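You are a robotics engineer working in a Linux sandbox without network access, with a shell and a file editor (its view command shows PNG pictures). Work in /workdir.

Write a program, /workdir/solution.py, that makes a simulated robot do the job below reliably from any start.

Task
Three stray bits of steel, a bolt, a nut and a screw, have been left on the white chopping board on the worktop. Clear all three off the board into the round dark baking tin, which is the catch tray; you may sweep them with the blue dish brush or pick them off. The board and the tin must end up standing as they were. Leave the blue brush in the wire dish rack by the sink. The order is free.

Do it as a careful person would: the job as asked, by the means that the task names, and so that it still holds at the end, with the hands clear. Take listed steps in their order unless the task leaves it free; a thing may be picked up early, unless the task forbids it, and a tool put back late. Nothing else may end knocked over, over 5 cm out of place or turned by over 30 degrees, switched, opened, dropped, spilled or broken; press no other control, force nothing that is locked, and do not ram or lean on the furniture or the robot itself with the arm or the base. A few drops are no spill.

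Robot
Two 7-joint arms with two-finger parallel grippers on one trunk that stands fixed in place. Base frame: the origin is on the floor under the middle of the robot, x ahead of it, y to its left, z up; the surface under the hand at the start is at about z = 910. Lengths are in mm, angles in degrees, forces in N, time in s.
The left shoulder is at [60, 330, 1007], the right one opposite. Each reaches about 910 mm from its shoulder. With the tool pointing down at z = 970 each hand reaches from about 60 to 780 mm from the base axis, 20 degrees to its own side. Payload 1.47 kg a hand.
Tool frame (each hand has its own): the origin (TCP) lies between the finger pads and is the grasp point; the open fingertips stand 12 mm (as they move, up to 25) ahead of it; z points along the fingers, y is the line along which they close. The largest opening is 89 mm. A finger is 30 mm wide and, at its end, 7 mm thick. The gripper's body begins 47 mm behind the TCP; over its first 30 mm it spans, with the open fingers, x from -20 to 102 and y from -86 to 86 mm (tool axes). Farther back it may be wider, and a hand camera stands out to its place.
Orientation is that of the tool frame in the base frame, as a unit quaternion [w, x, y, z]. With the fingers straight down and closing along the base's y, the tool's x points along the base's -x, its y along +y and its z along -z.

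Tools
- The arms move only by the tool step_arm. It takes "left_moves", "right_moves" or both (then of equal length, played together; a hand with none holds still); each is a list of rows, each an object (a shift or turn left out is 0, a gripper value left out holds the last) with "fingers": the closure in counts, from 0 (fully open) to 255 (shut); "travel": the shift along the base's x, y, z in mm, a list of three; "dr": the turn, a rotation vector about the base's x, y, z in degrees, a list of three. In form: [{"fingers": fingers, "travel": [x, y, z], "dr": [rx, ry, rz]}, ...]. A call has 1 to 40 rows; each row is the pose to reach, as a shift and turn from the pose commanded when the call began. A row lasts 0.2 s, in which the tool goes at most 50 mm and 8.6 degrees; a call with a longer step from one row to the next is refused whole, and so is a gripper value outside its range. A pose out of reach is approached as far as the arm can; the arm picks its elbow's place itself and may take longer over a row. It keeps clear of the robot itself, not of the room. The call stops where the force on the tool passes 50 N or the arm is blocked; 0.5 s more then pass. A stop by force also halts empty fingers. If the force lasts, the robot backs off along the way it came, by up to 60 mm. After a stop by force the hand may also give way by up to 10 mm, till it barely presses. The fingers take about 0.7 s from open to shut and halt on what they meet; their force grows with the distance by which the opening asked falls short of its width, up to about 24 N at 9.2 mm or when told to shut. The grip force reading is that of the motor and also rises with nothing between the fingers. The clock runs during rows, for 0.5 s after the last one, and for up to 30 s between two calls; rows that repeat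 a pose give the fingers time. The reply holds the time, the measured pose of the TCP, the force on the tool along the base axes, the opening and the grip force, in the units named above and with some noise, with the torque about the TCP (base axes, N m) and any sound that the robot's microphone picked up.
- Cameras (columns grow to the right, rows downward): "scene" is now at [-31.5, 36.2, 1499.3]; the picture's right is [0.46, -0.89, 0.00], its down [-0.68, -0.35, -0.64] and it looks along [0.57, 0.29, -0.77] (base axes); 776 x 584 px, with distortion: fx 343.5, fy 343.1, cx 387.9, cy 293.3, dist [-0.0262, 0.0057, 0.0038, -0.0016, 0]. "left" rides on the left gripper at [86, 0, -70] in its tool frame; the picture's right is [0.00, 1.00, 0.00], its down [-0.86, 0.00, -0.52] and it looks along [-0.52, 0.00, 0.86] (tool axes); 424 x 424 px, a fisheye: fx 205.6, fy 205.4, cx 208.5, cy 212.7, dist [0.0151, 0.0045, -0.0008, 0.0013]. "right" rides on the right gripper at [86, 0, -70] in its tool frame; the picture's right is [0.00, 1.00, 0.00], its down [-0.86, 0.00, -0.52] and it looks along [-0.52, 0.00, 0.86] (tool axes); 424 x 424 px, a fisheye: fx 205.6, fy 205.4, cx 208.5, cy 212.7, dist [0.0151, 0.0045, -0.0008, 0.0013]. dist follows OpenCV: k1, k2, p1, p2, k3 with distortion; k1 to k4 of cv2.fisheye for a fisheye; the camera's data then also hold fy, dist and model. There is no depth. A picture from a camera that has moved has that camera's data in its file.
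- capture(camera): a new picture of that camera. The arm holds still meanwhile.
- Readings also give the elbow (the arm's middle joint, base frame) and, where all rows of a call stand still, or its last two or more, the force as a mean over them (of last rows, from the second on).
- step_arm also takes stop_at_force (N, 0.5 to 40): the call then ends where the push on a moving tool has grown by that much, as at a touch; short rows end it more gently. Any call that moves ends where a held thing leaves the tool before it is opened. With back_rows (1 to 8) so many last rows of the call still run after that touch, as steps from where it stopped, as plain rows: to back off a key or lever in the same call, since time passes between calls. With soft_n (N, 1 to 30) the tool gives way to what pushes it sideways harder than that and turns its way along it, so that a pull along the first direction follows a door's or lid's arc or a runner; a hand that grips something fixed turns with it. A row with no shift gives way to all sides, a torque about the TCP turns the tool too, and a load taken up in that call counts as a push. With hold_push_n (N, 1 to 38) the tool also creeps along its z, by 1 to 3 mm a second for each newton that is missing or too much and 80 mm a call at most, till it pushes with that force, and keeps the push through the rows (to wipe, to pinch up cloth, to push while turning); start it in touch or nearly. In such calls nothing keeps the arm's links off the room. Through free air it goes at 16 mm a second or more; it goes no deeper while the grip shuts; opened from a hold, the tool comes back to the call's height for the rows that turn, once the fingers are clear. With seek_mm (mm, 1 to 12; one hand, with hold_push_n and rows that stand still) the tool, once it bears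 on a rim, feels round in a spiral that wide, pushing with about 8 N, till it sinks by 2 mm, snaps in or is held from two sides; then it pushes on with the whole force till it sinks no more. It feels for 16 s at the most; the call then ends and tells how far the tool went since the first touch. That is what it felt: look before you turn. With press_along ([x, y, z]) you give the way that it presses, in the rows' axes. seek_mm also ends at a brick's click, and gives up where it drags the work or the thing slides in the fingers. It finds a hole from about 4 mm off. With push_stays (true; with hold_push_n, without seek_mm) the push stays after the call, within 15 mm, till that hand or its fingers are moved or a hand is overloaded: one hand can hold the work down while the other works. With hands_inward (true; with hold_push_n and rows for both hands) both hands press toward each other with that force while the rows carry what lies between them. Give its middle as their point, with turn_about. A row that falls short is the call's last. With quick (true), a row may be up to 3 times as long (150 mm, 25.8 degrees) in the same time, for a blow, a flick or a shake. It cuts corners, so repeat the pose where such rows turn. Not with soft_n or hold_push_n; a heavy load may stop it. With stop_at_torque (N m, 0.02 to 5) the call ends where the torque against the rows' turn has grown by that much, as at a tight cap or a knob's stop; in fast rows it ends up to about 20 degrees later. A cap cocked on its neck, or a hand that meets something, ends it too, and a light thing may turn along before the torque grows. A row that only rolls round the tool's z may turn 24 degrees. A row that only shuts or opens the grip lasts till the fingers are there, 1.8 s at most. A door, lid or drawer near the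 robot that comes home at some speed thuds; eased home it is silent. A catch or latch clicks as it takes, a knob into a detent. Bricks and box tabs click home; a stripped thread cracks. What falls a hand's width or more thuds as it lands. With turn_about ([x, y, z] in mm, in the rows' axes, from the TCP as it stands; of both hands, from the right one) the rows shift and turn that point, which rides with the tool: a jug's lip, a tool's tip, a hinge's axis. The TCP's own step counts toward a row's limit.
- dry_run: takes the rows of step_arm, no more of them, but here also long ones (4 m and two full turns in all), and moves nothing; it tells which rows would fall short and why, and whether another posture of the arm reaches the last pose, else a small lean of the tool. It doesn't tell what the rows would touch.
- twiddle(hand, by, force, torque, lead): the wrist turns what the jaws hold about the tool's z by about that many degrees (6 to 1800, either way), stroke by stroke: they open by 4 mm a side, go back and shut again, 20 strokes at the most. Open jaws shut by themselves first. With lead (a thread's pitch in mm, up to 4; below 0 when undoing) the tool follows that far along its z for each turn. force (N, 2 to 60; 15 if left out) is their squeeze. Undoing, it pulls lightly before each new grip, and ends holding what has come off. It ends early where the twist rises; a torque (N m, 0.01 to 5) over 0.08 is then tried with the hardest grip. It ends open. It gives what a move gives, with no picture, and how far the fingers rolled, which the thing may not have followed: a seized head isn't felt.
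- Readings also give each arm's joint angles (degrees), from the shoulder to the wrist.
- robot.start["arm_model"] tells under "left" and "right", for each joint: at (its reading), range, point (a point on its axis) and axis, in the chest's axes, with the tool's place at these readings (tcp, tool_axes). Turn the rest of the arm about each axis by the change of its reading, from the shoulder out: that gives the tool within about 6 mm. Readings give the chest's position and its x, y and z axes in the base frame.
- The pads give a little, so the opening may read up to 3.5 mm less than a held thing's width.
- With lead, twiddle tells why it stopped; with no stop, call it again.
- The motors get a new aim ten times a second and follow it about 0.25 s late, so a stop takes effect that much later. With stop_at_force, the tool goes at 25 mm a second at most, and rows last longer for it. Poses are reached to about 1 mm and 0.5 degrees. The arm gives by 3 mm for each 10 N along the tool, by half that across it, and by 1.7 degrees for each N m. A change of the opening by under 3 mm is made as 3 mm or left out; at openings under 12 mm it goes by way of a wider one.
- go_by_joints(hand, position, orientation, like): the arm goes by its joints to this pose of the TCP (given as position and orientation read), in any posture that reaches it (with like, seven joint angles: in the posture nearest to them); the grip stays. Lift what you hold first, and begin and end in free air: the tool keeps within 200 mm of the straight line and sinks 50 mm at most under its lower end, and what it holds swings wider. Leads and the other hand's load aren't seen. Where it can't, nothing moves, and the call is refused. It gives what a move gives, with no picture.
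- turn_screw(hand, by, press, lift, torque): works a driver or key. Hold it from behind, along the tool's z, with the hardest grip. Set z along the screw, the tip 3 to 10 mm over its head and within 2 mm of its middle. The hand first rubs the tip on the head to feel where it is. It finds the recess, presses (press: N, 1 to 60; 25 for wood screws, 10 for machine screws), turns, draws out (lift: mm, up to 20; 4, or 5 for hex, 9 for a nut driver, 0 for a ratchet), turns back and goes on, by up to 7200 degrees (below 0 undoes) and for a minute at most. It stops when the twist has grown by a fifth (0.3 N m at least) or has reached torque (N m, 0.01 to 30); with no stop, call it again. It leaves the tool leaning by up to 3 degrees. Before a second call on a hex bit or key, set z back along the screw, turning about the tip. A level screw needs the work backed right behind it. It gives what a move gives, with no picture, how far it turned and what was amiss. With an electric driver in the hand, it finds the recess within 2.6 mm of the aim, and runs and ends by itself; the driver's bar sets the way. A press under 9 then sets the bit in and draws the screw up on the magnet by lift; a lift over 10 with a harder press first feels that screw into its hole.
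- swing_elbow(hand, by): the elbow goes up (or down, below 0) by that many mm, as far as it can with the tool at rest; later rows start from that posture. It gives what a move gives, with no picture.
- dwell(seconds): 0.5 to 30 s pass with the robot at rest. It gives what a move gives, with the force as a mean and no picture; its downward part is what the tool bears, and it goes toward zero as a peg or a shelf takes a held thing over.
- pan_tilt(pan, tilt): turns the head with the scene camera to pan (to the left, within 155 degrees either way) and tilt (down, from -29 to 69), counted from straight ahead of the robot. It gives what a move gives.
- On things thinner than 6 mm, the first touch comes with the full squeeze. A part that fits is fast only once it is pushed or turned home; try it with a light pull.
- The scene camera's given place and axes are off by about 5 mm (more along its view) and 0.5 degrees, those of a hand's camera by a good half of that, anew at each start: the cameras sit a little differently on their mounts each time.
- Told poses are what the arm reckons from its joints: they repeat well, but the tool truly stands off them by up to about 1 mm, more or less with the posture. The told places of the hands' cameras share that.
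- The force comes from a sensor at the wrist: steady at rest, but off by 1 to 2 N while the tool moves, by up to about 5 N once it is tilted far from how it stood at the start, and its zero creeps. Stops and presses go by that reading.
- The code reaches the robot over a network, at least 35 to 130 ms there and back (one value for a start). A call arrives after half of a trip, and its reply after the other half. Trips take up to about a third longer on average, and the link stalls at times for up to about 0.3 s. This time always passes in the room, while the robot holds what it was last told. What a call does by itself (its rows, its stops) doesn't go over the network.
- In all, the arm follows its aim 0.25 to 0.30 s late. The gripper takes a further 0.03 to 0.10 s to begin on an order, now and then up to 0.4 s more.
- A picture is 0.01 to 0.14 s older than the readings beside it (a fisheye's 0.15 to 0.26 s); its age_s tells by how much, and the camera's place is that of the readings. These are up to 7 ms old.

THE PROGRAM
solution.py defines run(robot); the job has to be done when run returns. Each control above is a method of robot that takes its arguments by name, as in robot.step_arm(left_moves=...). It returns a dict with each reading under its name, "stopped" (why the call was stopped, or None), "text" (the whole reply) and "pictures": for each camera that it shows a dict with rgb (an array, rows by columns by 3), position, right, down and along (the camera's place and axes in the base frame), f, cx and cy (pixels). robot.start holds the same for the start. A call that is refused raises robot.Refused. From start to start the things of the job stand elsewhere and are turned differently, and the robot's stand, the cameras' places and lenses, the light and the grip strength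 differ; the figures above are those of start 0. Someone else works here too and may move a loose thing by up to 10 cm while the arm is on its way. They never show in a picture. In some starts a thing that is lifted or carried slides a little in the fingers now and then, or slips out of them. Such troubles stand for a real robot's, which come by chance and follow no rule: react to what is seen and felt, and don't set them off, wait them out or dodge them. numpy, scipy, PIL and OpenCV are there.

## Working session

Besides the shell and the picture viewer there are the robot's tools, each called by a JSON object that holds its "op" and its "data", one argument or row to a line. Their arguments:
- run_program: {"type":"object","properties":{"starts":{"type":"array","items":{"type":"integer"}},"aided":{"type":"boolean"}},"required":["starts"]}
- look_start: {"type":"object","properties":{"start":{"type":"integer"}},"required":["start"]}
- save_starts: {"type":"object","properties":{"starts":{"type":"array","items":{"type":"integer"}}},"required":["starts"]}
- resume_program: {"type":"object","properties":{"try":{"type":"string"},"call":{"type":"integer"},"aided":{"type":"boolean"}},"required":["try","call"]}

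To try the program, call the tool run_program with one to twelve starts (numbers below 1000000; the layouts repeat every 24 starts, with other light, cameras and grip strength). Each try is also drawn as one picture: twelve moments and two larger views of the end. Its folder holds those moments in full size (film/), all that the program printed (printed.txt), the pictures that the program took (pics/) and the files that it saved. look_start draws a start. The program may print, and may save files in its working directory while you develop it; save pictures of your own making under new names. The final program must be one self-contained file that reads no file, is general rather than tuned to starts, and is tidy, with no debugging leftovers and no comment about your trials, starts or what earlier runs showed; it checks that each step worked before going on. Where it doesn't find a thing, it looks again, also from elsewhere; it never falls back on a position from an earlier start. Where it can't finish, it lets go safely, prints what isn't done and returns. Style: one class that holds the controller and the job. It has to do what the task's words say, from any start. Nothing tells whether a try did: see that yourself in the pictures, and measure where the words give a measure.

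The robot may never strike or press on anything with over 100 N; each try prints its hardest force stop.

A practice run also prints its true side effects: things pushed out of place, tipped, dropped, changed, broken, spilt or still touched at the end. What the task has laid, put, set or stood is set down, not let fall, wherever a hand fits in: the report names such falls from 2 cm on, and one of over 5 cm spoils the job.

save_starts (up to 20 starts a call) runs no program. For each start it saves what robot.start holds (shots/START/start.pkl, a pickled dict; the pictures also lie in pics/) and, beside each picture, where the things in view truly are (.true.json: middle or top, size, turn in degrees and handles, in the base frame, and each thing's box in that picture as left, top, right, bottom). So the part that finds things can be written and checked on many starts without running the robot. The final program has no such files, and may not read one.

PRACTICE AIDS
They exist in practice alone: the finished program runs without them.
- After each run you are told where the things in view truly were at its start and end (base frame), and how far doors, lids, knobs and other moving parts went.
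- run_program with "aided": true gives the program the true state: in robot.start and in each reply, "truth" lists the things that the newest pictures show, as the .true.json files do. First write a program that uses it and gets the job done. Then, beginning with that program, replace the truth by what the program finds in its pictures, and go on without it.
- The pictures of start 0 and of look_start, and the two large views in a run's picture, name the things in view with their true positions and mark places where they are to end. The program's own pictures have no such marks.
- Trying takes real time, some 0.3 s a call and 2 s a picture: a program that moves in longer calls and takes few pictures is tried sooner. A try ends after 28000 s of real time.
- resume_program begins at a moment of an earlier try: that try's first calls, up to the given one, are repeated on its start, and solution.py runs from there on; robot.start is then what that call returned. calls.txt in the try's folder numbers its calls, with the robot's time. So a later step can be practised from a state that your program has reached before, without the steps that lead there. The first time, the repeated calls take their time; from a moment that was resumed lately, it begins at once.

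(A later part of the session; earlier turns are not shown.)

```bash
cd /workdir && ls && wc -l core.py && sed -n 1,330p core.py
```

```text
base.py
brief.py
brief2.sh
core.py
core_v1.py
core_v2.py
core_v3.py
core_v4.py
dbg1.py
dbg2.py
devbrush.py
devdata.py
devdrop.py
devplace.py
devroll.py
devtail.py
devtip.py
dv.py
ev.py
ev2.py
ev3.py
evin.py
evroll.py
evtin.py
evup.py
evw.py
exp1.py
exp2.py
exp3.py
lib.py
mont.py
pics
proto.py
proto2.py
proto3.py
runs
shots
solution.py
start0
summ.py
viz
866 core.py
"""Picks three steel bits off the chopping board into the baking tin and lays the brush in the rack.

The left arm does the job and finds everything with its hand camera; the right arm only makes room.
Lengths are in mm and angles in degrees, in the base frame. The hand's yaw is 0 with its camera
toward the robot, and is counted on through full turns, as the wrist joint is.
"""
from itertools import combinations, product
from types import SimpleNamespace

import cv2
import numpy as np
from scipy import ndimage
from scipy.spatial.transform import Rotation


class BoardClearer:
    # The arm and its hand.
    SHOULDER = np.array([60.0, 330.0, 1007.0])
    ARM_REACH = 632.0           # shoulder to wrist, a little short of stretched
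    WRIST_BACK, WRIST_SIDE = 247.0, 76.0
    OPEN = 88.7
    FINGER_HALF_WIDTH, FINGER_THICKNESS = 15.0, 9.0
    HAND_OUTLINE = np.array([(-20, -86), (-20, 86), (20, -86), (20, 86), (102, -45), (102, 45)])
    POINTING_DOWN = Rotation.from_quat([0, 1, 0, 0])

    # Heights and sizes of the things.
    WORKTOP = 910.0
    BOARD_TOP, BOARD_HALF = WORKTOP + 11, np.array([140.0, 100.0])
    TIN_FLOOR, TIN_RIM, TIN_RADIUS = WORKTOP + 4, WORKTOP + 45, 95.0
    RACK_FLOOR, RACK_RIM = WORKTOP + 30, WORKTOP + 129
    RACK_HALF, RACK_MESHES = (171.0, 138.0), (15, 6)
    RACK_LANE = -58.0           # across the rack: the lane between its side and its plate prongs
    BESIDE_RACK = (-68.0, -295.0)   # along and across the rack: a free strip of worktop
    BRUSH_LENGTH, BRUSH_HEAD = 250.0, 42.0
    BRUSH_BALANCE = 25.0        # from its middle toward its head
    UPRIGHT_WIDTH = 31.0        # its blue outline is wider than this only if the head's back faces up
    BITS = 3
    TIN_SLOTS = ((-22, -32), (-22, 32), (20, 0))    # outward and across, from the tin's middle

    # The hand stays low under the wall cupboard, and rises only in front of it or over the rack.
    LOW, UNDER_CUPBOARD, HIGH, FRONT = WORKTOP + 85, WORKTOP + 120, WORKTOP + 240, 420.0
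    OVER_RIM = RACK_RIM + 66
    BOARD_STATIONS, BRUSH_STATIONS, RACK_STATIONS = (330, 190, 50), (470, 330), (610, 710)

    def __init__(self, robot):
        self.robot = robot
        self.state = robot.start
        self.board = self.tin = self.rack = None
        self.tall_things = np.empty((0, 2))
        self.gripping = False
        self.picked_at = None
        self.first_views = []
        self.in_tin = 0
        self.taken_places = []      # of the bits seen in the tin, from its middle
        self.misses = []            # where a bit seemed to lie and none was gripped
        self.lost_at = []           # where a bit left the fingers

    # ---------------------------------------------------------------- geometry

    @staticmethod
    def unit(angle):
        return np.array([np.cos(np.radians(angle)), np.sin(np.radians(angle))])

    @classmethod
    def frame(cls, angle):
        """Rows: the directions along and across something that is turned by this angle."""
        return np.array([cls.unit(angle), cls.unit(angle + 90)])

    @staticmethod
    def nearest(angle, reference, period=360):
        return reference + (angle - reference + period / 2) % period - period / 2

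    @staticmethod
    def disk(diameter):
        return cv2.getStructuringElement(cv2.MORPH_ELLIPSE, (diameter, diameter))

    @staticmethod
    def tip_length(opening):
        """How far the fingertips stand ahead of the TCP."""
        return np.interp(opening, [20, 35, 51, 89], [25, 24.3, 22.8, 12])

    def bearing(self, point):
        return np.degrees(np.arctan2(point[1] - self.SHOULDER[1], point[0] - self.SHOULDER[0]))

    def easy_yaw(self, axis, point):
        """Of the yaws that line the hand up with an axis, the one with the wrist nearest mid-range."""
        return self.nearest(axis, self.bearing(point) - 180, 180)

    def lean_to_reach(self, point, needed=np.zeros(2)):
        """The least outward lean of the fingers, on top of one needed anyway, that gets them to the point."""
        outward = self.unit(self.bearing(point))
        if outward @ needed < 0:
            outward -= needed * (outward @ needed) / (needed @ needed)
        for extra in range(31):
            lean = needed + extra * outward
            *aside, along = self.orientation(0, lean).inv().apply(point - self.SHOULDER)
            if np.hypot(along - self.WRIST_BACK, np.hypot(*aside) - self.WRIST_SIDE) <= self.ARM_REACH:
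                break
        return lean

    def orientation(self, yaw, lean):
        leaning = Rotation.from_rotvec([lean[1], -lean[0], 0], degrees=True)
        return leaning * Rotation.from_euler("z", yaw, degrees=True) * self.POINTING_DOWN

    # ---------------------------------------------------------------- moving

    def pose(self, hand="left"):
        w, x, y, z = self.state[hand + "_orientation"]
        return np.array(self.state[hand + "_position"]), Rotation.from_quat([x, y, z, w])

    @property
    def position(self):
        return self.pose()[0]

    def attitude(self):
        """The yaw and the lean of the left hand as it stands."""
        position, rotation = self.pose()
        pointing = rotation.apply([0, 0, 1])
        sine = np.linalg.norm(pointing[:2])
        lean = pointing[:2] / max(sine, 1e-9) * np.degrees(np.arcsin(sine))
        yaw = (self.orientation(0, lean).inv() * rotation).as_rotvec(degrees=True)[2]
        by_wrist = self.state["left_joint angles"][6] + self.bearing(position) - 180
        return self.nearest(-yaw, by_wrist), lean

    def counts(self, opening):
        return int(np.clip(round(255 * (1 - opening / self.OPEN)), 0, 255))

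    def step(self, rows, **options):
        """Plays rows on the left arm; tells whether they ran to their end."""
        self.state = self.robot.step_arm(left_moves=rows, **options)
        return self.state["stopped"] is None

    def move(self, target, yaw=None, lean=None, opening=None, stride=40.0):
        """Goes straight to the target; tells whether the hand got there."""
        target = np.array(target, float)
        start, rotation = self.pose()
        yaw_now, lean_now = self.attitude()
        turn = 0.0 if yaw is None else yaw - yaw_now
        tilt = (self.lean_to_reach(target) if lean is None else np.array(lean)) - lean_now
        count = max(np.linalg.norm(target - start) / stride, (abs(turn) + np.linalg.norm(tilt)) / 8)
        rows = []
        for share in np.linspace(0, 1, int(count) + 2)[1:]:
            aim = self.orientation(yaw_now + share * turn, lean_now + share * tilt)
            rows.append({"travel": (share * (target - start)).tolist(),
                         "dr": (aim * rotation.inv()).as_rotvec(degrees=True).tolist()})
        if opening is not None:
            rows += [dict(rows[-1]) for _ in range(4 - len(rows))]
            rows[0]["fingers"] = self.counts(opening)
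        if not self.step(rows[:40]):
            return False
        if len(rows) > 40:
            return self.move(target, yaw, lean, opening, stride)
        return np.linalg.norm(self.position - target) < 8

    def rise(self, height, lean=None, stride=40.0):
        return self.move([*self.position[:2], height], lean=lean, stride=stride)

    def travel(self, target, yaw, lean=None, opening=OPEN):
        """Takes the hand to the target, changing between low and high only in front of the cupboard."""
        x, y, z = self.position
        opening = None if self.gripping else opening
        via = []
        if z < self.UNDER_CUPBOARD < target[2]:
            via = [([min(x, self.FRONT), y, height], None) for height in (self.LOW + 10, self.HIGH)]
        elif target[2] < self.UNDER_CUPBOARD < z:
            via = [([min(x, self.FRONT), y, self.HIGH], None)]
            via += [([min(target[0], self.FRONT), target[1], height], yaw) for height in (self.HIGH, target[2])]
        return (all(self.move(point, turn, opening=opening) for point, turn in via)
                and self.move(target, yaw, lean, opening))

    def hover(self, centre, angle, opening, height=LOW, lean=np.zeros(2)):
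        """Lines the hand up with an axis, its fingertips right over this place."""
        lean = self.lean_to_reach(np.array([*centre, height]), lean)
        tcp = centre - self.tip_length(opening) * np.sin(np.radians(lean))
        return self.travel([*tcp, height], self.easy_yaw(angle, centre), lean, opening)

    def lower(self, height, beyond=8.0, force=3.0):
        """Feels straight down, slowly near the expected height; gives the height of the touch, if any."""
        for goal, pace, limit in ((height + 7, 12.0, 6.0), (height - beyond, 1.5, force)):
            depth = self.position[2] - goal
            depths = np.linspace(0, depth, int(abs(depth) / pace) + 2)[1:].tolist()
            if depth > 0 and not self.step([{"travel": [0.0, 0.0, -d]} for d in depths], stop_at_force=limit):
                return self.position[2]
        return None

    def slide(self, shift, force, ease=2.5):
        """Eases the fingertips up off what they touch and pushes them gently sideways."""
        shifts = np.linspace((0, 0), shift, int(np.linalg.norm(shift) / 4) + 2).tolist()
        return self.step([{"travel": [x, y, ease]} for x, y in shifts], stop_at_force=force)

    def grip(self, ease):
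        """Eases the fingertips up off what they touch, so that they drag nothing, and shuts them."""
        self.gripping = True
        self.picked_at = self.position, *self.attitude()
        self.step([{"travel": [0.0, 0.0, ease]}, {"travel": [0.0, 0.0, ease], "fingers": 255}])
        return self.holding()

    def let_go(self, height=LOW, lean=None):
        """Opens just enough to leave what is held, and draws the hand straight up."""
        self.gripping = False
        self.step([{"fingers": self.counts(self.state["left_width"] + 13)}])
        self.rise(max(height, self.position[2]), lean, stride=25)

    def holding(self):
        """Whether something is between the shut fingers; a slack grip is first given time to close."""
        if self.gripping and self.state["left_grip_force"] < 12:
            self.step([{"fingers": 255}] * 3)
        return self.gripping and self.state["left_width"] > 2

    def carry(self, target, yaw=None, lean=None, stride=40.0):
        """Moves what the hand holds; tells whether it arrived, still held."""
        arrived = self.holding() and self.move(target, yaw, lean, stride=stride)
        return self.holding() and arrived

    def put_back(self):
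        """Frees the hand; what it still holds is set down where it was taken."""
        if not self.holding():
            return self.let_go()
        place, yaw, lean = self.picked_at
        height = self.clear_height(place[:2])
        self.travel([*place[:2], height], yaw, lean)
        self.lower(place[2], beyond=30)
        self.let_go(height, lean)

    def park_right_arm(self):
        start = self.pose("right")[0]
        shift = np.array([280.0, -350.0, max(start[2], self.HIGH)]) - start
        shares = np.linspace(0, 1, int(np.linalg.norm(shift) / 40) + 5)[1:]
        rows = [{"travel": (s * shift).tolist(), "dr": [0.0, 0.0, -25.0 * s]} for s in shares.tolist()]
        self.state = self.robot.step_arm(right_moves=rows)
        return self.state["stopped"] is None

    def park_left_arm(self):
        return self.travel([self.FRONT, self.SHOULDER[1], self.HIGH], -180)

    # ---------------------------------------------------------------- pictures

    def look(self):
        picture = self.robot.capture(camera="left")["pictures"]["left"]
        return self.as_view(picture, *self.pose(), self.state["left_width"])

    @staticmethod
    def as_view(picture, tcp, rotation, opening):
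        rgb = np.asarray(picture["rgb"], np.float32)
        return SimpleNamespace(
            rgb=rgb, grey=rgb.mean(axis=2), eye=np.array(picture["position"], float),
            axes=np.array([picture[axis] for axis in ("right", "down", "along")], float),
            focal=np.array([picture["f"], picture["fy"]]), dist=picture["dist"],
            middle=np.array([picture["cx"], picture["cy"]]),
            tcp=tcp, tool=rotation.as_matrix(), opening=opening)

    def survey(self, stations, shift=0.0):
        """Views from high in front of the wall cupboard, one at each of these y."""
        views = []
        for y in stations:
            over_rack = y >= self.RACK_STATIONS[0]
            point = [self.FRONT + 50 * over_rack - shift, y - shift, self.HIGH]
            if self.travel(point, min(-90, self.bearing(point) - 75), lean=(12, 4 * over_rack)):
                views.append(self.look())
        return views

    def look_closely(self, spot, yaw, offsets):
        """Low views; an offset tells how far along and across the hand its camera is off the spot."""
        views = []
        for offset in offsets:
            point = spot + (np.array(offset) - [86, 0]) @ self.frame(yaw + 180)
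            if self.travel([*point, self.LOW + 10], yaw):
                views.append(self.look())
        return views

    @staticmethod
    def sample(view, image, points):
        """What the image shows at these points, and which of them the hand leaves in sight."""
        rays = (points - view.eye).astype(np.float32)
        local = rays @ view.axes.T
        off_axis = np.hypot(local[..., 0], local[..., 1]) + 1e-6
        angle = np.arctan2(off_axis, local[..., 2])
        bent = angle * np.polyval([*view.dist[::-1], 1], angle ** 2)
        pixel = view.middle + view.focal * local[..., :2] * (bent / off_axis)[..., None]
        pixel = pixel.astype(np.float32)
        values = cv2.remap(image, pixel[..., 0], pixel[..., 1], cv2.INTER_LINEAR)
        seen = (bent < 1.13) & (pixel.min(axis=-1) > 2) & (pixel.max(axis=-1) < len(image) - 3)

        # In the tool's axes: where each ray enters and leaves the slab that the fingers stand in.
        rays, eye = rays @ view.tool, (view.eye - view.tcp) @ view.tool
        inward, side = np.maximum(-rays[..., 0], 1e-6), np.abs(rays[..., 1])
        enter = (eye[0] - 19) / inward
        leave = np.minimum((eye[0] + 19) / inward, (30 - eye[2]) / np.maximum(rays[..., 2], 1e-6))
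        depth, gap = eye[2] + enter * rays[..., 2], view.opening / 2
        finger = (depth < 30) & (side * leave > gap - 5) & ((side * enter < gap + 20) | (depth < -15))
        return values, seen & ~finger & (depth > -35)

    @staticmethod
    def grid(centre, half, cell):
        """The x and y of the cells of a square map."""
        steps = np.arange(-(half // cell), half // cell + 1) * float(cell)
        return np.dstack(np.meshgrid(centre[0] + steps, centre[1] + steps, indexing="ij"))

    def plan(self, view, image, grid, height):
        """The image as a map of the level plane at this height."""
        return self.sample(view, image, np.dstack([grid, np.full(grid.shape[:2], height)]))

    def wire_map(self, view, grid, height):
        """Brings out thin bright lines, on a grid of 2 mm."""
        level, seen = self.plan(view, np.log(view.grey + 12), grid, height)
        ridges = cv2.morphologyEx(cv2.GaussianBlur(level, (0, 0), 0.7), cv2.MORPH_TOPHAT, self.disk(7))
        return np.minimum(ridges, 0.5), seen

    @staticmethod
    def merge(maps):
        """The mean of several maps, each where it is in sight, and where any of them is."""
        total = sum(values * seen for values, seen in maps).astype(np.float32)
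        weight = sum(seen.astype(np.float32) for _, seen in maps)
        return total / np.maximum(weight, 1), np.minimum(weight, 1)

    def contrast(self, maps, thing, around, least_seen):
        """For each cell: how far the maps under a thing's mask lie above those round it."""
        layers = np.dstack(self.merge(maps))
        inner, outer = (cv2.filter2D(layers, -1, mask / mask.sum(), borderType=cv2.BORDER_CONSTANT)
                        for mask in (thing, around))
        inside, outside = (a[..., 0] / np.maximum(a[..., 1], 0.05) for a in (inner, outer))
        return (inside - outside) * np.minimum(inner[..., 1] / least_seen, 1)

    @staticmethod
    def best_match(grid, scores, least, key="angle"):
        """The place and key of the highest score, given a map of scores for each key."""
        value, score = max(scores.items(), key=lambda item: item[1].max())
        centre = grid[np.unravel_index(score.argmax(), score.shape)]
        return SimpleNamespace(centre=centre, **{key: value}) if score.max() > least else None
```

```bash
cd /workdir && sed -n 330,620p core.py
```

```text
    # ---------------------------------------------------------------- finding things

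    def beyond_edge(self, points, centre, angle, half):
        """How far the points lie outside a rectangle; below 0 inside it."""
        return (np.abs((points - centre) @ self.frame(angle).T) - half).max(axis=-1)

    def find_board(self, views, near=(540, 240), half=400):
        grid, patch = self.grid(near, half, 3), self.grid((0, 0), 192, 3)
        maps = [self.plan(view, np.clip((view.rgb.min(axis=2) - 50) / 50, 0, 1), grid, self.BOARD_TOP)
                for view in views]
        scores = {}
        for angle in range(-90, 90, 2):
            beyond = self.beyond_edge(patch, 0, angle, self.BOARD_HALF)
            board = np.interp(beyond, [-18, -8, 0], [1, 7, 0])
            scores[angle] = self.contrast(maps, board, np.interp(beyond, [0, 8, 18], [0, 1, 0]), 0.8)
        return self.best_match(grid, scores, 0.5)

    def find_tin(self, views, near=(540, 40), half=400):
        """The tin, by its bright rim; how wide that seems depends on the camera's error in height."""
        grid, radius = self.grid(near, half, 2), np.linalg.norm(self.grid((0, 0), 122, 2), axis=2)
        maps = [self.wire_map(view, grid, self.TIN_RIM) for view in views]
        scores = {}
        for size in self.TIN_RADIUS + np.arange(-6, 11, 1.5):
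            rim, beside = (np.exp(-((np.abs(radius - size) - off) / 2.5) ** 2) for off in (0, 9))
            scores[size] = self.contrast(maps, rim, beside, 0.55)
        return self.best_match(grid, scores, 0.15, key="radius")

    def find_rack(self, views):
        """The rack, by the grid of wires in its floor; its far end, in plain sight, counts most."""
        grid, patch = self.grid((540, 770), 340, 2), self.grid((0, 0), 230, 2)
        maps = [self.wire_map(view, grid, self.RACK_FLOOR) for view in views]
        pitch = 2 * np.array(self.RACK_HALF) / self.RACK_MESHES
        scores = {}
        for angle in range(-12, 13):
            local = patch @ self.frame(angle).T
            off_wire = np.abs((local + self.RACK_HALF + pitch / 2) % pitch - pitch / 2)
            wires = np.exp(-(off_wire.min(axis=2) / 2.5) ** 2)
            beyond = self.beyond_edge(patch, 0, angle, self.RACK_HALF)
            floor, margin = beyond < 4, (beyond > 8) & (beyond < 30)
            weight = 1 + 4 * (local[..., 0] > self.RACK_HALF[0] - 1.5 * pitch[0])
            gaps = (wires < 0.1) * floor + 5 * wires * margin
            scores[angle] = self.contrast(maps, weight * wires * floor, weight * gaps, 0.95)
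        return self.best_match(grid, scores, 0.13)

    def find_tall_things(self, views):
        """The places over which all views show white at every height: the kitchen roll and the wall."""
        grid = self.grid((760, 440), 260, 4)
        maps = [self.plan(view, np.float32(view.rgb.min(axis=2) > 55), grid, self.WORKTOP + height)
                for view in views for height in (40, 90, 140, 190)]
        white = cv2.GaussianBlur(self.merge(maps)[0], (0, 0), 2) > 0.92
        return grid[cv2.morphologyEx(white.astype(np.uint8), cv2.MORPH_OPEN, self.disk(17)) > 0]

    def as_thing(self, points, weights=None):
        """The middle, direction and size of a long patch of map points."""
        mean = np.average(points, axis=0, weights=weights)
        axis = np.linalg.eigh(np.cov(points.T, aweights=weights))[1][:, 1]
        angle = np.degrees(np.arctan2(axis[1], axis[0]))
        low, high = np.percentile((points - mean) @ self.frame(angle).T, [0.5, 99.5], axis=0)
        return SimpleNamespace(centre=mean + self.unit(angle) * (low[0] + high[0]) / 2, angle=angle,
                               length=high[0] - low[0], width=high[1] - low[1], points=points)

    def blobs(self, maps, grid, threshold, floor):
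        """The patches of about a bit's size in maps of 1 mm cells, the clearest first."""
        smooth = cv2.GaussianBlur(self.merge(maps)[0], (0, 0), 1.0)
        mask = smooth > np.maximum(threshold, 0.3 * cv2.dilate(smooth, self.disk(13)))
        labels, _ = ndimage.label(cv2.morphologyEx(mask.astype(np.uint8), cv2.MORPH_CLOSE, self.disk(7)))
        found = []
        for label, box in enumerate(ndimage.find_objects(labels), 1):
            patch = labels[box] == label
            if patch.sum() >= 40:
                bit = self.as_thing(grid[box][patch], smooth[box][patch])
                bit.score, bit.floor = float(smooth[box][patch].sum()), floor
                if bit.length < 85:
                    found.append(bit)
        return sorted(found, key=lambda bit: -bit.score)

    def brightness(self, view, grid, floor):
        """A map of log brightness at the height of a bit that lies on this floor."""
        level, seen = self.plan(view, np.log(view.grey + 20), grid, floor + 3)
        return cv2.GaussianBlur(level, (0, 0), 0.6), seen

    def wide_and_dark(self, level, on_board):
        """The patches that are far darker than the board and too wide for a bit."""
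        dark = (level < np.median(level[on_board]) - 0.7).astype(np.uint8)
        wide = cv2.morphologyEx(dark, cv2.MORPH_OPEN, self.disk(13))
        return ndimage.binary_propagation(wide, mask=dark)

    def find_bits_on_board(self, views):
        """Steel is about as bright as the board, so it is told by its sharp edges."""
        grid = self.grid(self.board.centre, 180, 1)
        # The near end may overhang the worktop, and its edge would then show against the bright floor.
        middle = self.board.centre + 6 * self.unit(self.board.angle)
        on_board = self.beyond_edge(grid, middle, self.board.angle, self.BOARD_HALF - (11, 5)) < 0
        maps = []
        for view in views:
            level, seen = self.brightness(view, grid, self.BOARD_TOP)
            # The worktop, also through the hanging hole, is left out by its outline at both heights.
            under = self.brightness(view, grid, self.WORKTOP - 3)[0]
            worktop = self.wide_and_dark(level, on_board) | self.wide_and_dark(under, on_board)
            seen &= on_board & (cv2.dilate(worktop.astype(np.uint8), self.disk(7)) == 0)
            maps.append((cv2.morphologyEx(level, cv2.MORPH_GRADIENT, self.disk(3)), seen))
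        return [bit for bit in self.blobs(maps, grid, 0.11, self.BOARD_TOP) if bit.width > 6]

    def gleam(self, view, grid, floor):
        """Brings out small bright things that lie on a dark floor."""
        level, seen = self.brightness(view, grid, floor)
        return cv2.morphologyEx(level, cv2.MORPH_TOPHAT, self.disk(9)), seen

    def off_tin_middle(self, view, grid):
        """How far from the tin's axis each cell lies, and its line of sight at the rim's height."""
        share = (view.eye[2] - self.TIN_RIM) / (view.eye[2] - self.TIN_FLOOR)
        at_rim = view.eye[:2] + share * (grid - view.eye[:2])
        return np.linalg.norm([grid, at_rim] - self.tin.centre, axis=-1)

    def find_bits_in_tin(self, views):
        grid, maps = self.grid(self.tin.centre, 110, 1), []
        for view in views:
            gleam, seen = self.gleam(view, grid, self.TIN_FLOOR)
            on_floor, at_rim = self.off_tin_middle(view, grid)
            maps.append((gleam, seen & (on_floor < self.TIN_RADIUS - 18) & (at_rim < self.tin.radius - 12)))
        return self.blobs(maps, grid, 0.25, self.TIN_FLOOR)

    def find_bits_on_worktop(self, views):
        """The worktop has bright flecks of its own: what the first views already show is left out."""
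        grid = self.grid(np.mean([view.eye[:2] for view in views], axis=0), 170, 1)
        bare = self.beyond_edge(grid, self.board.centre, self.board.angle, self.BOARD_HALF) > -3
        ahead, left = np.moveaxis(grid - self.board.centre, -1, 0)
        bare &= (left < 0) | (left < 170) & (ahead < 40)                # clear of the rack and the kitchen roll
        bare &= grid[..., 1] > self.tin.centre[1] - self.TIN_RADIUS     # and of the hob
        flecks = self.merge([self.gleam(view, grid, self.WORKTOP - 3) for view in self.first_views])[0]
        flecks = 1.5 * cv2.dilate(flecks, self.disk(7))
        maps = []
        for view in views:
            gleam, seen = self.gleam(view, grid, self.WORKTOP)
            on_floor, at_rim = self.off_tin_middle(view, grid)
            seen &= bare & (on_floor > self.TIN_RADIUS - 12) & (at_rim > self.tin.radius + 8)
            maps.append((np.maximum(gleam - flecks, 0), seen))
        return [bit for bit in self.blobs(maps, grid, 0.25, self.WORKTOP) if bit.width > 2.5 and bit.length < 45]

    def blue(self, view):
        _, green, blue = cv2.split(cv2.GaussianBlur(view.rgb, (0, 0), 0.8))
        mask = ((blue - green > 0.27 * blue) & (blue > 45)).astype(np.uint8)
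        return cv2.morphologyEx(mask, cv2.MORPH_CLOSE, self.disk(5)).astype(np.float32)

    def outline_of_brush(self, view, grid, height):
        """The largest blue patch, as it would lie at this height."""
        blue = self.plan(view, self.blue(view), grid, height)[0] > 0.5
        labels, _ = ndimage.label(cv2.dilate(blue.astype(np.uint8), self.disk(7)))
        patch = blue & (labels == np.bincount(labels[blue], minlength=1).argmax())
        return self.as_thing(grid[patch]) if patch.sum() > 200 else None

    def off_length(self, length):
        """How far a blue length is from the brush's; on its back, the bristles hide its head."""
        return max(length - self.BRUSH_LENGTH, self.BRUSH_LENGTH - self.BRUSH_HEAD - length, 0)

    def find_brush(self, views):
        """The brush in space: its two ends lie where their lines of sight from two views meet."""
        grid, level = self.grid((520, 480), 540, 3), self.WORKTOP + 20
        outlines = [(view.eye, self.outline_of_brush(view, grid, level)) for view in views]
        found = []
        for pair in combinations([(eye, flat) for eye, flat in outlines if flat], 2):
            (first, _), (second, _) = pair
            ends, misfit = [], 0.0
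            for side in (-0.5, 0.5):
                rays = []
                for eye, flat in pair:
                    axis = self.unit(self.nearest(flat.angle, pair[0][1].angle, 180))
                    rays.append([*flat.centre + side * flat.length * axis, level] - eye)
                runs = np.linalg.lstsq(np.transpose([rays[0], -rays[1]]), second - first, rcond=None)[0]
                points = [first, second] + runs[:, None] * rays
                ends.append(points.mean(axis=0))
                misfit += np.linalg.norm(points[0] - points[1])
            middle, span = np.mean(ends, axis=0), ends[1] - ends[0]
            slope = span[2] / np.linalg.norm(span[:2])      # a small one is only its raised head
            found.append(SimpleNamespace(
                centre=middle[:2], height=middle[2], angle=np.degrees(np.arctan2(span[1], span[0])),
                slope=slope if abs(slope) > 0.3 else 0.0,
                width=max(flat.width * (eye[2] - middle[2]) / (eye[2] - level) for eye, flat in pair),
                misfit=misfit + self.off_length(np.linalg.norm(span))))
        brush = min(found, key=lambda candidate: candidate.misfit, default=None)
        return brush if brush and brush.misfit < 60 else None

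    def refind_brush(self, view, brush):
        """The brush in one close view, at the height and slope that it had."""
        grid = self.grid(brush.centre, 260, 2)
        height = brush.height + brush.slope * (grid - brush.centre) @ self.unit(brush.angle)
        now = self.outline_of_brush(view, grid, height)
        if not now or self.off_length(now.length * np.hypot(1, brush.slope)) > 40:
            return None
        now.angle = self.nearest(now.angle, brush.angle, 180)
        now.height, now.slope = brush.height, brush.slope
        along, across = self.frame(now.angle) @ (now.points - now.centre).T
        if self.upright(now):
            now.to_head = self.unit(now.angle) * np.sign(along[np.abs(across).argmax()])
        else:       # only the handle shows, and that narrows toward the head
            now.to_head = self.unit(now.angle) * -np.sign(along.mean())
            now.centre += now.to_head * max(self.BRUSH_LENGTH - 15 - now.length, 0) / 2
        return now

    def search(self, name, find, stations, views=()):
        """Finds a thing in these views, or else in new ones, taken each time from a little elsewhere."""
        found = find(views) if views else None
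        for shift in (25, 70, 0):
            if not found:
                views = self.survey(stations, shift)
                found = find(views) if views else None
        if not found:
            raise LookupError(f"the {name} was not found")
        return found

    # ---------------------------------------------------------------- the bits

    def bits_on_board(self):
        """Looks the board over from close by, and follows it if it has been moved."""
        for _ in range(3):
            views = self.look_closely(self.board.centre, -180, [(70, 0), (-35, 0)])
            board = self.find_board(views, self.board.centre, 300) if len(views) == 2 else None
            settled = board and np.linalg.norm(board.centre - self.board.centre) < 30
            self.board = board or self.search("board", self.find_board, self.BOARD_STATIONS)
            if settled:
                return self.find_bits_on_board(views)
        raise LookupError("the board could not be looked over")

    def bits_on_worktop(self):
        """Searches where a bit was last lost, then round the board, till one is plainly seen."""
        spots = self.board.centre + [(0, -150), (0, 150), (170, -30)] @ self.frame(self.board.angle)
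        bits = []
        for spot in [*self.lost_at[-1:], *spots, self.tin.centre]:
            views = self.look_closely(spot, self.bearing(spot) - 180, [(50, -35), (0, 35)])
            bits += self.find_bits_on_worktop(views) if views else []
            if self.worth_trying(bits, 100):
                break
        return bits

    def look_into_tin(self):
        """Notes where bits lie in the tin; this also counts one that has slipped into it."""
        for offset in ((20, 0), (50, 30)):
            views = self.look_closely(self.tin.centre, self.bearing(self.tin.centre) - 180, [offset])
            tin = self.find_tin(views, self.tin.centre, 240) if views else None
            if tin:
                self.tin = tin
                self.taken_places = [bit.centre - tin.centre for bit in self.find_bits_in_tin(views)
                                     if bit.score > 40 for _ in range(2 if bit.length > 40 else 1)]
                if len(self.taken_places) >= self.in_tin:
                    break
        self.in_tin = max(self.in_tin, len(self.taken_places))

    def missed(self, bit):
        return sum(np.linalg.norm(place - bit.centre) < 8 for place in self.misses)

    def worth_trying(self, bits, least_score):
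        return [bit for bit in bits if bit.score > least_score and self.missed(bit) < 4]

    def obstacles(self, bit, neighbours):
        """Points that the fingers must miss as they come down, and points that they must miss as they grip."""
        others = [other.points for other in neighbours
                  if other.score > 0.3 * bit.score and np.linalg.norm(other.centre - bit.centre) > 8]
        near = self.grid(bit.centre, 72, 3).reshape(-1, 2)
        off_tin = np.linalg.norm(near - self.tin.centre, axis=1) - self.TIN_RADIUS
        board = self.beyond_edge(near, self.board.centre, self.board.angle, self.BOARD_HALF) < 0
        return (np.vstack([*others, near[off_tin < 4]]),
                np.vstack([*others, near[(off_tin < -10) | board & (bit.floor == self.WORKTOP)]]))

    def plan_grip(self, bit, neighbours):
        """Where the fingers come down, clear of what lies by the bit, and how they then slide to it."""
        obstacles, margin = self.obstacles(bit, neighbours), 6 + 2 * self.missed(bit)
        is_round = bit.length < 26
        natural = self.bearing(bit.centre) if is_round else bit.angle
        runs = (0, -12, 12, -24, 24) if bit.floor == self.WORKTOP else (0,)
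        plans = []
        for turn, shift, slack, run in product(range(-90, 90, 15), range(-12, 13, 3), (20, 14, 8), runs):
            angle = natural + turn
            slide = run * self.unit(angle)
            centre = bit.centre + shift * self.unit(angle) - slide
            opening = max(np.ptp(bit.points @ self.unit(angle + 90)), 14) + slack
            footprint = self.FINGER_HALF_WIDTH, opening / 2 + self.FINGER_THICKNESS
            clearance = sum(self.beyond_edge(points, place, angle, footprint).min(initial=margin)
                            for points, place in zip(obstacles, (centre, centre + slide)))
            effort = 0.4 * (abs(shift) - slack) + 0.2 * abs(run) + abs(turn) * (0.02 if is_round else 0.15)
            plans.append(SimpleNamespace(centre=centre, angle=angle, opening=opening, slide=slide,
                                         cost=effort - 1.5 * clearance))
        return min(plans, key=lambda plan: plan.cost)

    def next_bit(self):
        """The bit to take next and all that were seen with it, or None if there is none to take."""
        bits, some_missing = self.bits_on_board(), self.in_tin < self.BITS
        likely = self.worth_trying(bits, 15 if some_missing else 40)
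        if likely:
            return min(likely, key=lambda bit: self.plan_grip(bit, bits).cost + 20 * self.missed(bit)
                       - min(bit.score, 40)), bits
```

```bash
cd /workdir && sed -n 620,870p core.py
```

```text
                       - min(bit.score, 40)), bits
        if some_missing:
            bits += self.bits_on_worktop()
            likely = self.worth_trying(bits, 30)
        return (max(likely, key=lambda bit: bit.score / (1 + self.missed(bit))), bits) if likely else None

    def pick_bit(self, bit, neighbours):
        """Looks at the bit again from right above it, feels down round it, grips it and lifts it."""
        plan = self.plan_grip(bit, neighbours)
        if not self.hover(plan.centre, plan.angle, self.OPEN):
            return False
        find = self.find_bits_on_worktop if bit.floor == self.WORKTOP else self.find_bits_on_board
        seen = find([self.look()])
        same = [other for other in seen
                if np.linalg.norm(other.centre - bit.centre) < 8 and other.score > 0.4 * bit.score]
        if not same and not self.missed(bit):
            return False
        plan = self.plan_grip((same or [bit])[0], neighbours + seen)
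        if not self.hover(plan.centre, plan.angle, plan.opening):
            return False
        expected = bit.floor + self.tip_length(plan.opening) + 0.25 * np.linalg.norm(self.attitude()[1])
        touch = self.lower(expected)
        if touch is not None and touch < expected + 15 and plan.slide.any():
            self.slide(plan.slide, force=4.0)
            touch = self.lower(expected)
        ease = 0.5 + self.tip_length(0) - self.tip_length(plan.opening)
        if touch is not None and touch < expected + 4 and self.grip(ease):
            self.rise(self.LOW, stride=20)
            return True
        self.let_go()
        return False

    def free_slot(self):
        """A place on the tin's floor that is clear of the bits in it."""
        slots = np.roll(self.TIN_SLOTS, -self.in_tin, axis=0) @ self.frame(self.bearing(self.tin.centre))
        return self.tin.centre + max(slots, key=lambda slot: min(
            [40, *(np.linalg.norm(slot - place) for place in self.taken_places)]))

    def put_in_tin(self):
        """Carries the held bit over the tin, makes sure that the tin is there, and sets the bit down."""
        for _ in range(4):
            if not (self.holding() and self.hover(self.free_slot(), self.bearing(self.tin.centre), 0)):
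                break
            tin = self.find_tin([self.look()], self.tin.centre, 240)
            settled = tin and np.linalg.norm(tin.centre - self.tin.centre) < 12
            self.tin = tin or self.search("tin", self.find_tin, self.BOARD_STATIONS)
            if settled:
                expected = self.TIN_FLOOR + self.tip_length(0)
                touch = self.lower(expected)
                if self.holding() and touch is not None and touch < expected + 18:
                    self.let_go()
                    return True
                self.rise(self.LOW)
        self.lost_at.append(self.position[:2])
        self.put_back()
        return False

    def clear_board(self):
        """Moves the bits into the tin one by one; tells whether all are in it and none on the board."""
        self.first_views = self.survey(self.BOARD_STATIONS)
        self.board = self.search("board", self.find_board, self.BOARD_STATIONS, self.first_views)
        self.tin = self.search("tin", self.find_tin, self.BOARD_STATIONS, self.first_views)
        for _ in range(24):
            choice = self.next_bit()
            if not choice:
                return self.in_tin >= self.BITS
            if self.pick_bit(*choice):
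                self.in_tin += self.put_in_tin()
                self.look_into_tin()
            else:
                self.misses.append(choice[0].centre)
        return False

    # ---------------------------------------------------------------- the brush

    def beyond_rack(self, points):
        return self.beyond_edge(points, self.rack.centre, self.rack.angle, self.RACK_HALF)

    def over_rack(self, place):
        return self.beyond_rack(place) <= 10

    def clear_height(self, place):
        """From this height on the hand can move about over the place."""
        return self.OVER_RIM if self.rack and self.over_rack(place) else self.LOW + 7

    def upright(self, brush):
        return brush.width > self.UPRIGHT_WIDTH

    def put_away(self, brush):
        """Whether the brush lies upright on the rack's floor."""
        ends = brush.centre + np.outer([-0.5, 0.5], self.unit(brush.angle)) * self.BRUSH_LENGTH
        return self.beyond_rack(ends).max() < 12 and brush.height < self.RACK_FLOOR + 60 and self.upright(brush)

    def hand_outline(self, place, angle):
        return place + self.HAND_OUTLINE @ self.frame(self.easy_yaw(angle, place) + 180)

    def cramped(self, brush):
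        """Whether the brush lies outside the rack, but so close that the hand would meet the rim."""
        body = self.hand_outline(brush.centre, brush.angle)
        return not self.over_rack(brush.centre) and self.beyond_rack(body).min() < 0

    def draw_brush_out(self, brush):
        """Reaches in under the rack's rim with slanting, shut fingers and rakes the brush away."""
        along, inward = self.frame(self.rack.angle)
        axis = self.unit(self.nearest(brush.angle, self.rack.angle, 180))
        hook = brush.centre + np.clip((self.rack.centre - brush.centre) @ along - 70, -45, 0) * axis + 13 * inward
        yaw, lean = self.rack.angle - 180, 45 * inward
        if self.travel([*hook - 125 * inward, self.WORKTOP + 72], yaw, lean, opening=0):
            self.slide(125 * inward, force=4.0)
            self.lower(self.WORKTOP + 40, beyond=20)
            self.slide(-110 * inward, force=8.0, ease=0.5)
        self.move(self.position + [*-25 * inward, 40], lean=lean, stride=15)
        self.rise(self.LOW)

    def lean_past(self, place, angle):
        """The lean that keeps the hand's body off the tall things or, in the rack, off its nearest side."""
        near = self.grid(place, 150, 4)
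        beyond = self.beyond_rack(near)
        walls = near[beyond > 12] if self.over_rack(place) else np.vstack([near[beyond < 20], self.tall_things])
        if not len(walls):
            return np.zeros(2)
        gaps = np.linalg.norm(walls - place, axis=1)
        toward = (walls[gaps.argmin()] - place) / max(gaps.min(), 1)
        overlap = ((self.hand_outline(place, angle) - place) @ toward).max() + 8 - gaps.min()
        return np.clip(0.5 * overlap, 0, 25) * toward

    def hover_over_brush(self, place, angle):
        """The fingers open less if they must lean across the brush; gives that part of the lean, if they arrive."""
        lean = self.lean_past(place, angle)
        across = abs(lean @ self.unit(angle + 90))
        return self.hover(place, angle, 51 - 0.6 * across, self.clear_height(place), lean)

    def pick_brush(self, brush):
        """Follows the brush till it is seen right under the hand, and grips it; gives it as last seen."""
        height = self.clear_height(brush.centre)
        for _ in range(3):
            if not self.hover_over_brush(brush.centre, brush.angle):
                return None
            before, brush = brush, self.refind_brush(self.look(), brush)
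            if not brush or self.clear_height(brush.centre) != height or self.cramped(brush):
                return None
            if np.linalg.norm(brush.centre - before.centre) < 20 and abs(brush.angle - before.angle) < 10:
                break
        place = brush.centre + self.BRUSH_BALANCE * brush.to_head
        if not self.hover_over_brush(place, brush.angle):
            return None
        (yaw, lean), opening = self.attitude(), self.state["left_width"]
        brush.offset = (place - brush.centre) @ self.unit(yaw + 180)
        # Of leaning fingers, the lower one rises as they shut.
        rising = (opening - 20) / 2 * abs(np.sin(np.radians(lean @ self.unit(yaw + 90))))
        handle = brush.height + brush.slope * (place - brush.centre) @ self.unit(brush.angle)
        expected = handle - 18 + self.tip_length(opening) + rising
        touch = self.lower(expected + 5, beyond=20)
        ease = 1.8 + self.tip_length(0) - self.tip_length(opening) - rising
        if (touch is None or touch < expected + 18) and self.grip(ease):
            if self.carry([*self.position[:2], height], lean=lean, stride=20):
                return brush
        return self.let_go(height, lean)

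    def by_rack(self, brush, along, across):
        """Where the hand must be for the held brush to lie there, counted from the rack's middle."""
        return self.rack.centre + (along + brush.offset, across) @ self.frame(self.rack.angle)

    def carry_along(self, route):
        """Takes the held brush along the route, in line with the rack; it is put back if the way is barred."""
        if all(self.carry(point, self.rack.angle - 180) for point in route):
            return True
        self.give_up_carrying()
        return False

    def give_up_carrying(self):
        if self.position[2] > self.LOW + 15 or self.over_rack(self.position[:2]):
            self.rise(self.OVER_RIM)
        self.put_back()

    def lay_in_rack(self, brush):
        """Carries the brush low to the rack, lifts it over the side and sets it down along the free lane."""
        spot, beside = self.by_rack(brush, 0, self.RACK_LANE), self.by_rack(brush, *self.BESIDE_RACK)
        route = [[*spot, self.OVER_RIM], [*spot, self.RACK_RIM + 20]]
        if self.position[2] < self.RACK_RIM:
            route = [[*beside, self.LOW], [*beside, self.OVER_RIM], *route]
        if self.carry_along(route):
            expected = self.RACK_FLOOR + 27
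            touch = self.lower(expected, beyond=12, force=5.0)
            if touch is not None and touch < expected + 30:
                return self.let_go(self.OVER_RIM)
            self.give_up_carrying()

    def roll_over(self, brush):
        """Sets a tipped brush down with the hand leaning far over; a roll or two bring it onto its bristles."""
        beside, toward_rack = self.by_rack(brush, *self.BESIDE_RACK), self.unit(self.rack.angle + 90)
        lean = (65 if self.state["left_width"] < 14.5 else 38) * toward_rack
        yaw = self.rack.angle - 180 + 12 * np.sign(brush.offset)     # its neck is bent by as much
        if self.carry_along([[*beside, self.position[2]], [*beside, self.LOW]]):
            if self.carry([*beside, self.LOW], yaw, lean):
                self.lower(self.WORKTOP + 36, beyond=15, force=4.0)
            self.gripping = False
            self.step([{"fingers": self.counts(42)}])
            self.move(self.position + self.pose()[1].apply([0, 0, -50]), lean=lean, stride=10)
            self.rise(self.LOW + 10)

    def put_brush_away(self):
        """Tells whether the brush was seen to lie upright in the rack."""
        for rounds_left in range(14, 0, -1):
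            views = self.survey(self.RACK_STATIONS)
            self.rack = self.search("rack", self.find_rack, self.RACK_STATIONS, views)
            brush = self.find_brush(views)
            if brush and self.put_away(brush):
                return True
            views += self.survey(self.BRUSH_STATIONS)
            self.tall_things = self.find_tall_things(views)
            brush = self.search("brush", self.find_brush, self.BRUSH_STATIONS[::-1] + self.RACK_STATIONS, views)
            if self.put_away(brush):
                return True
            if self.cramped(brush):
                self.draw_brush_out(brush)
            elif held := self.pick_brush(brush):
                if self.upright(held) or rounds_left <= 3:
                    self.lay_in_rack(held)
                else:
                    self.roll_over(held)
        return False

    # ---------------------------------------------------------------- the job

    def attempt(self, task):
        """Runs one part of the job; however that ends, the hand is free afterward."""
        try:
            return task()
        finally:
            if self.gripping:
                self.put_back()

    def run(self):
        for task, complaint in ((self.park_right_arm, "the right arm has not made room"),
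                                (self.put_brush_away, "the brush does not lie upright in the rack"),
                                (self.clear_board, "not all three bits are in the tin"),
                                (self.park_left_arm, "the left hand is not drawn back")):
            try:
                if not self.attempt(task):
                    print("Not done:", complaint)
            except (LookupError, self.robot.Refused) as error:
                print(f"Not done: {complaint} ({error})")


def run(robot):
    BoardClearer(robot).run()
```

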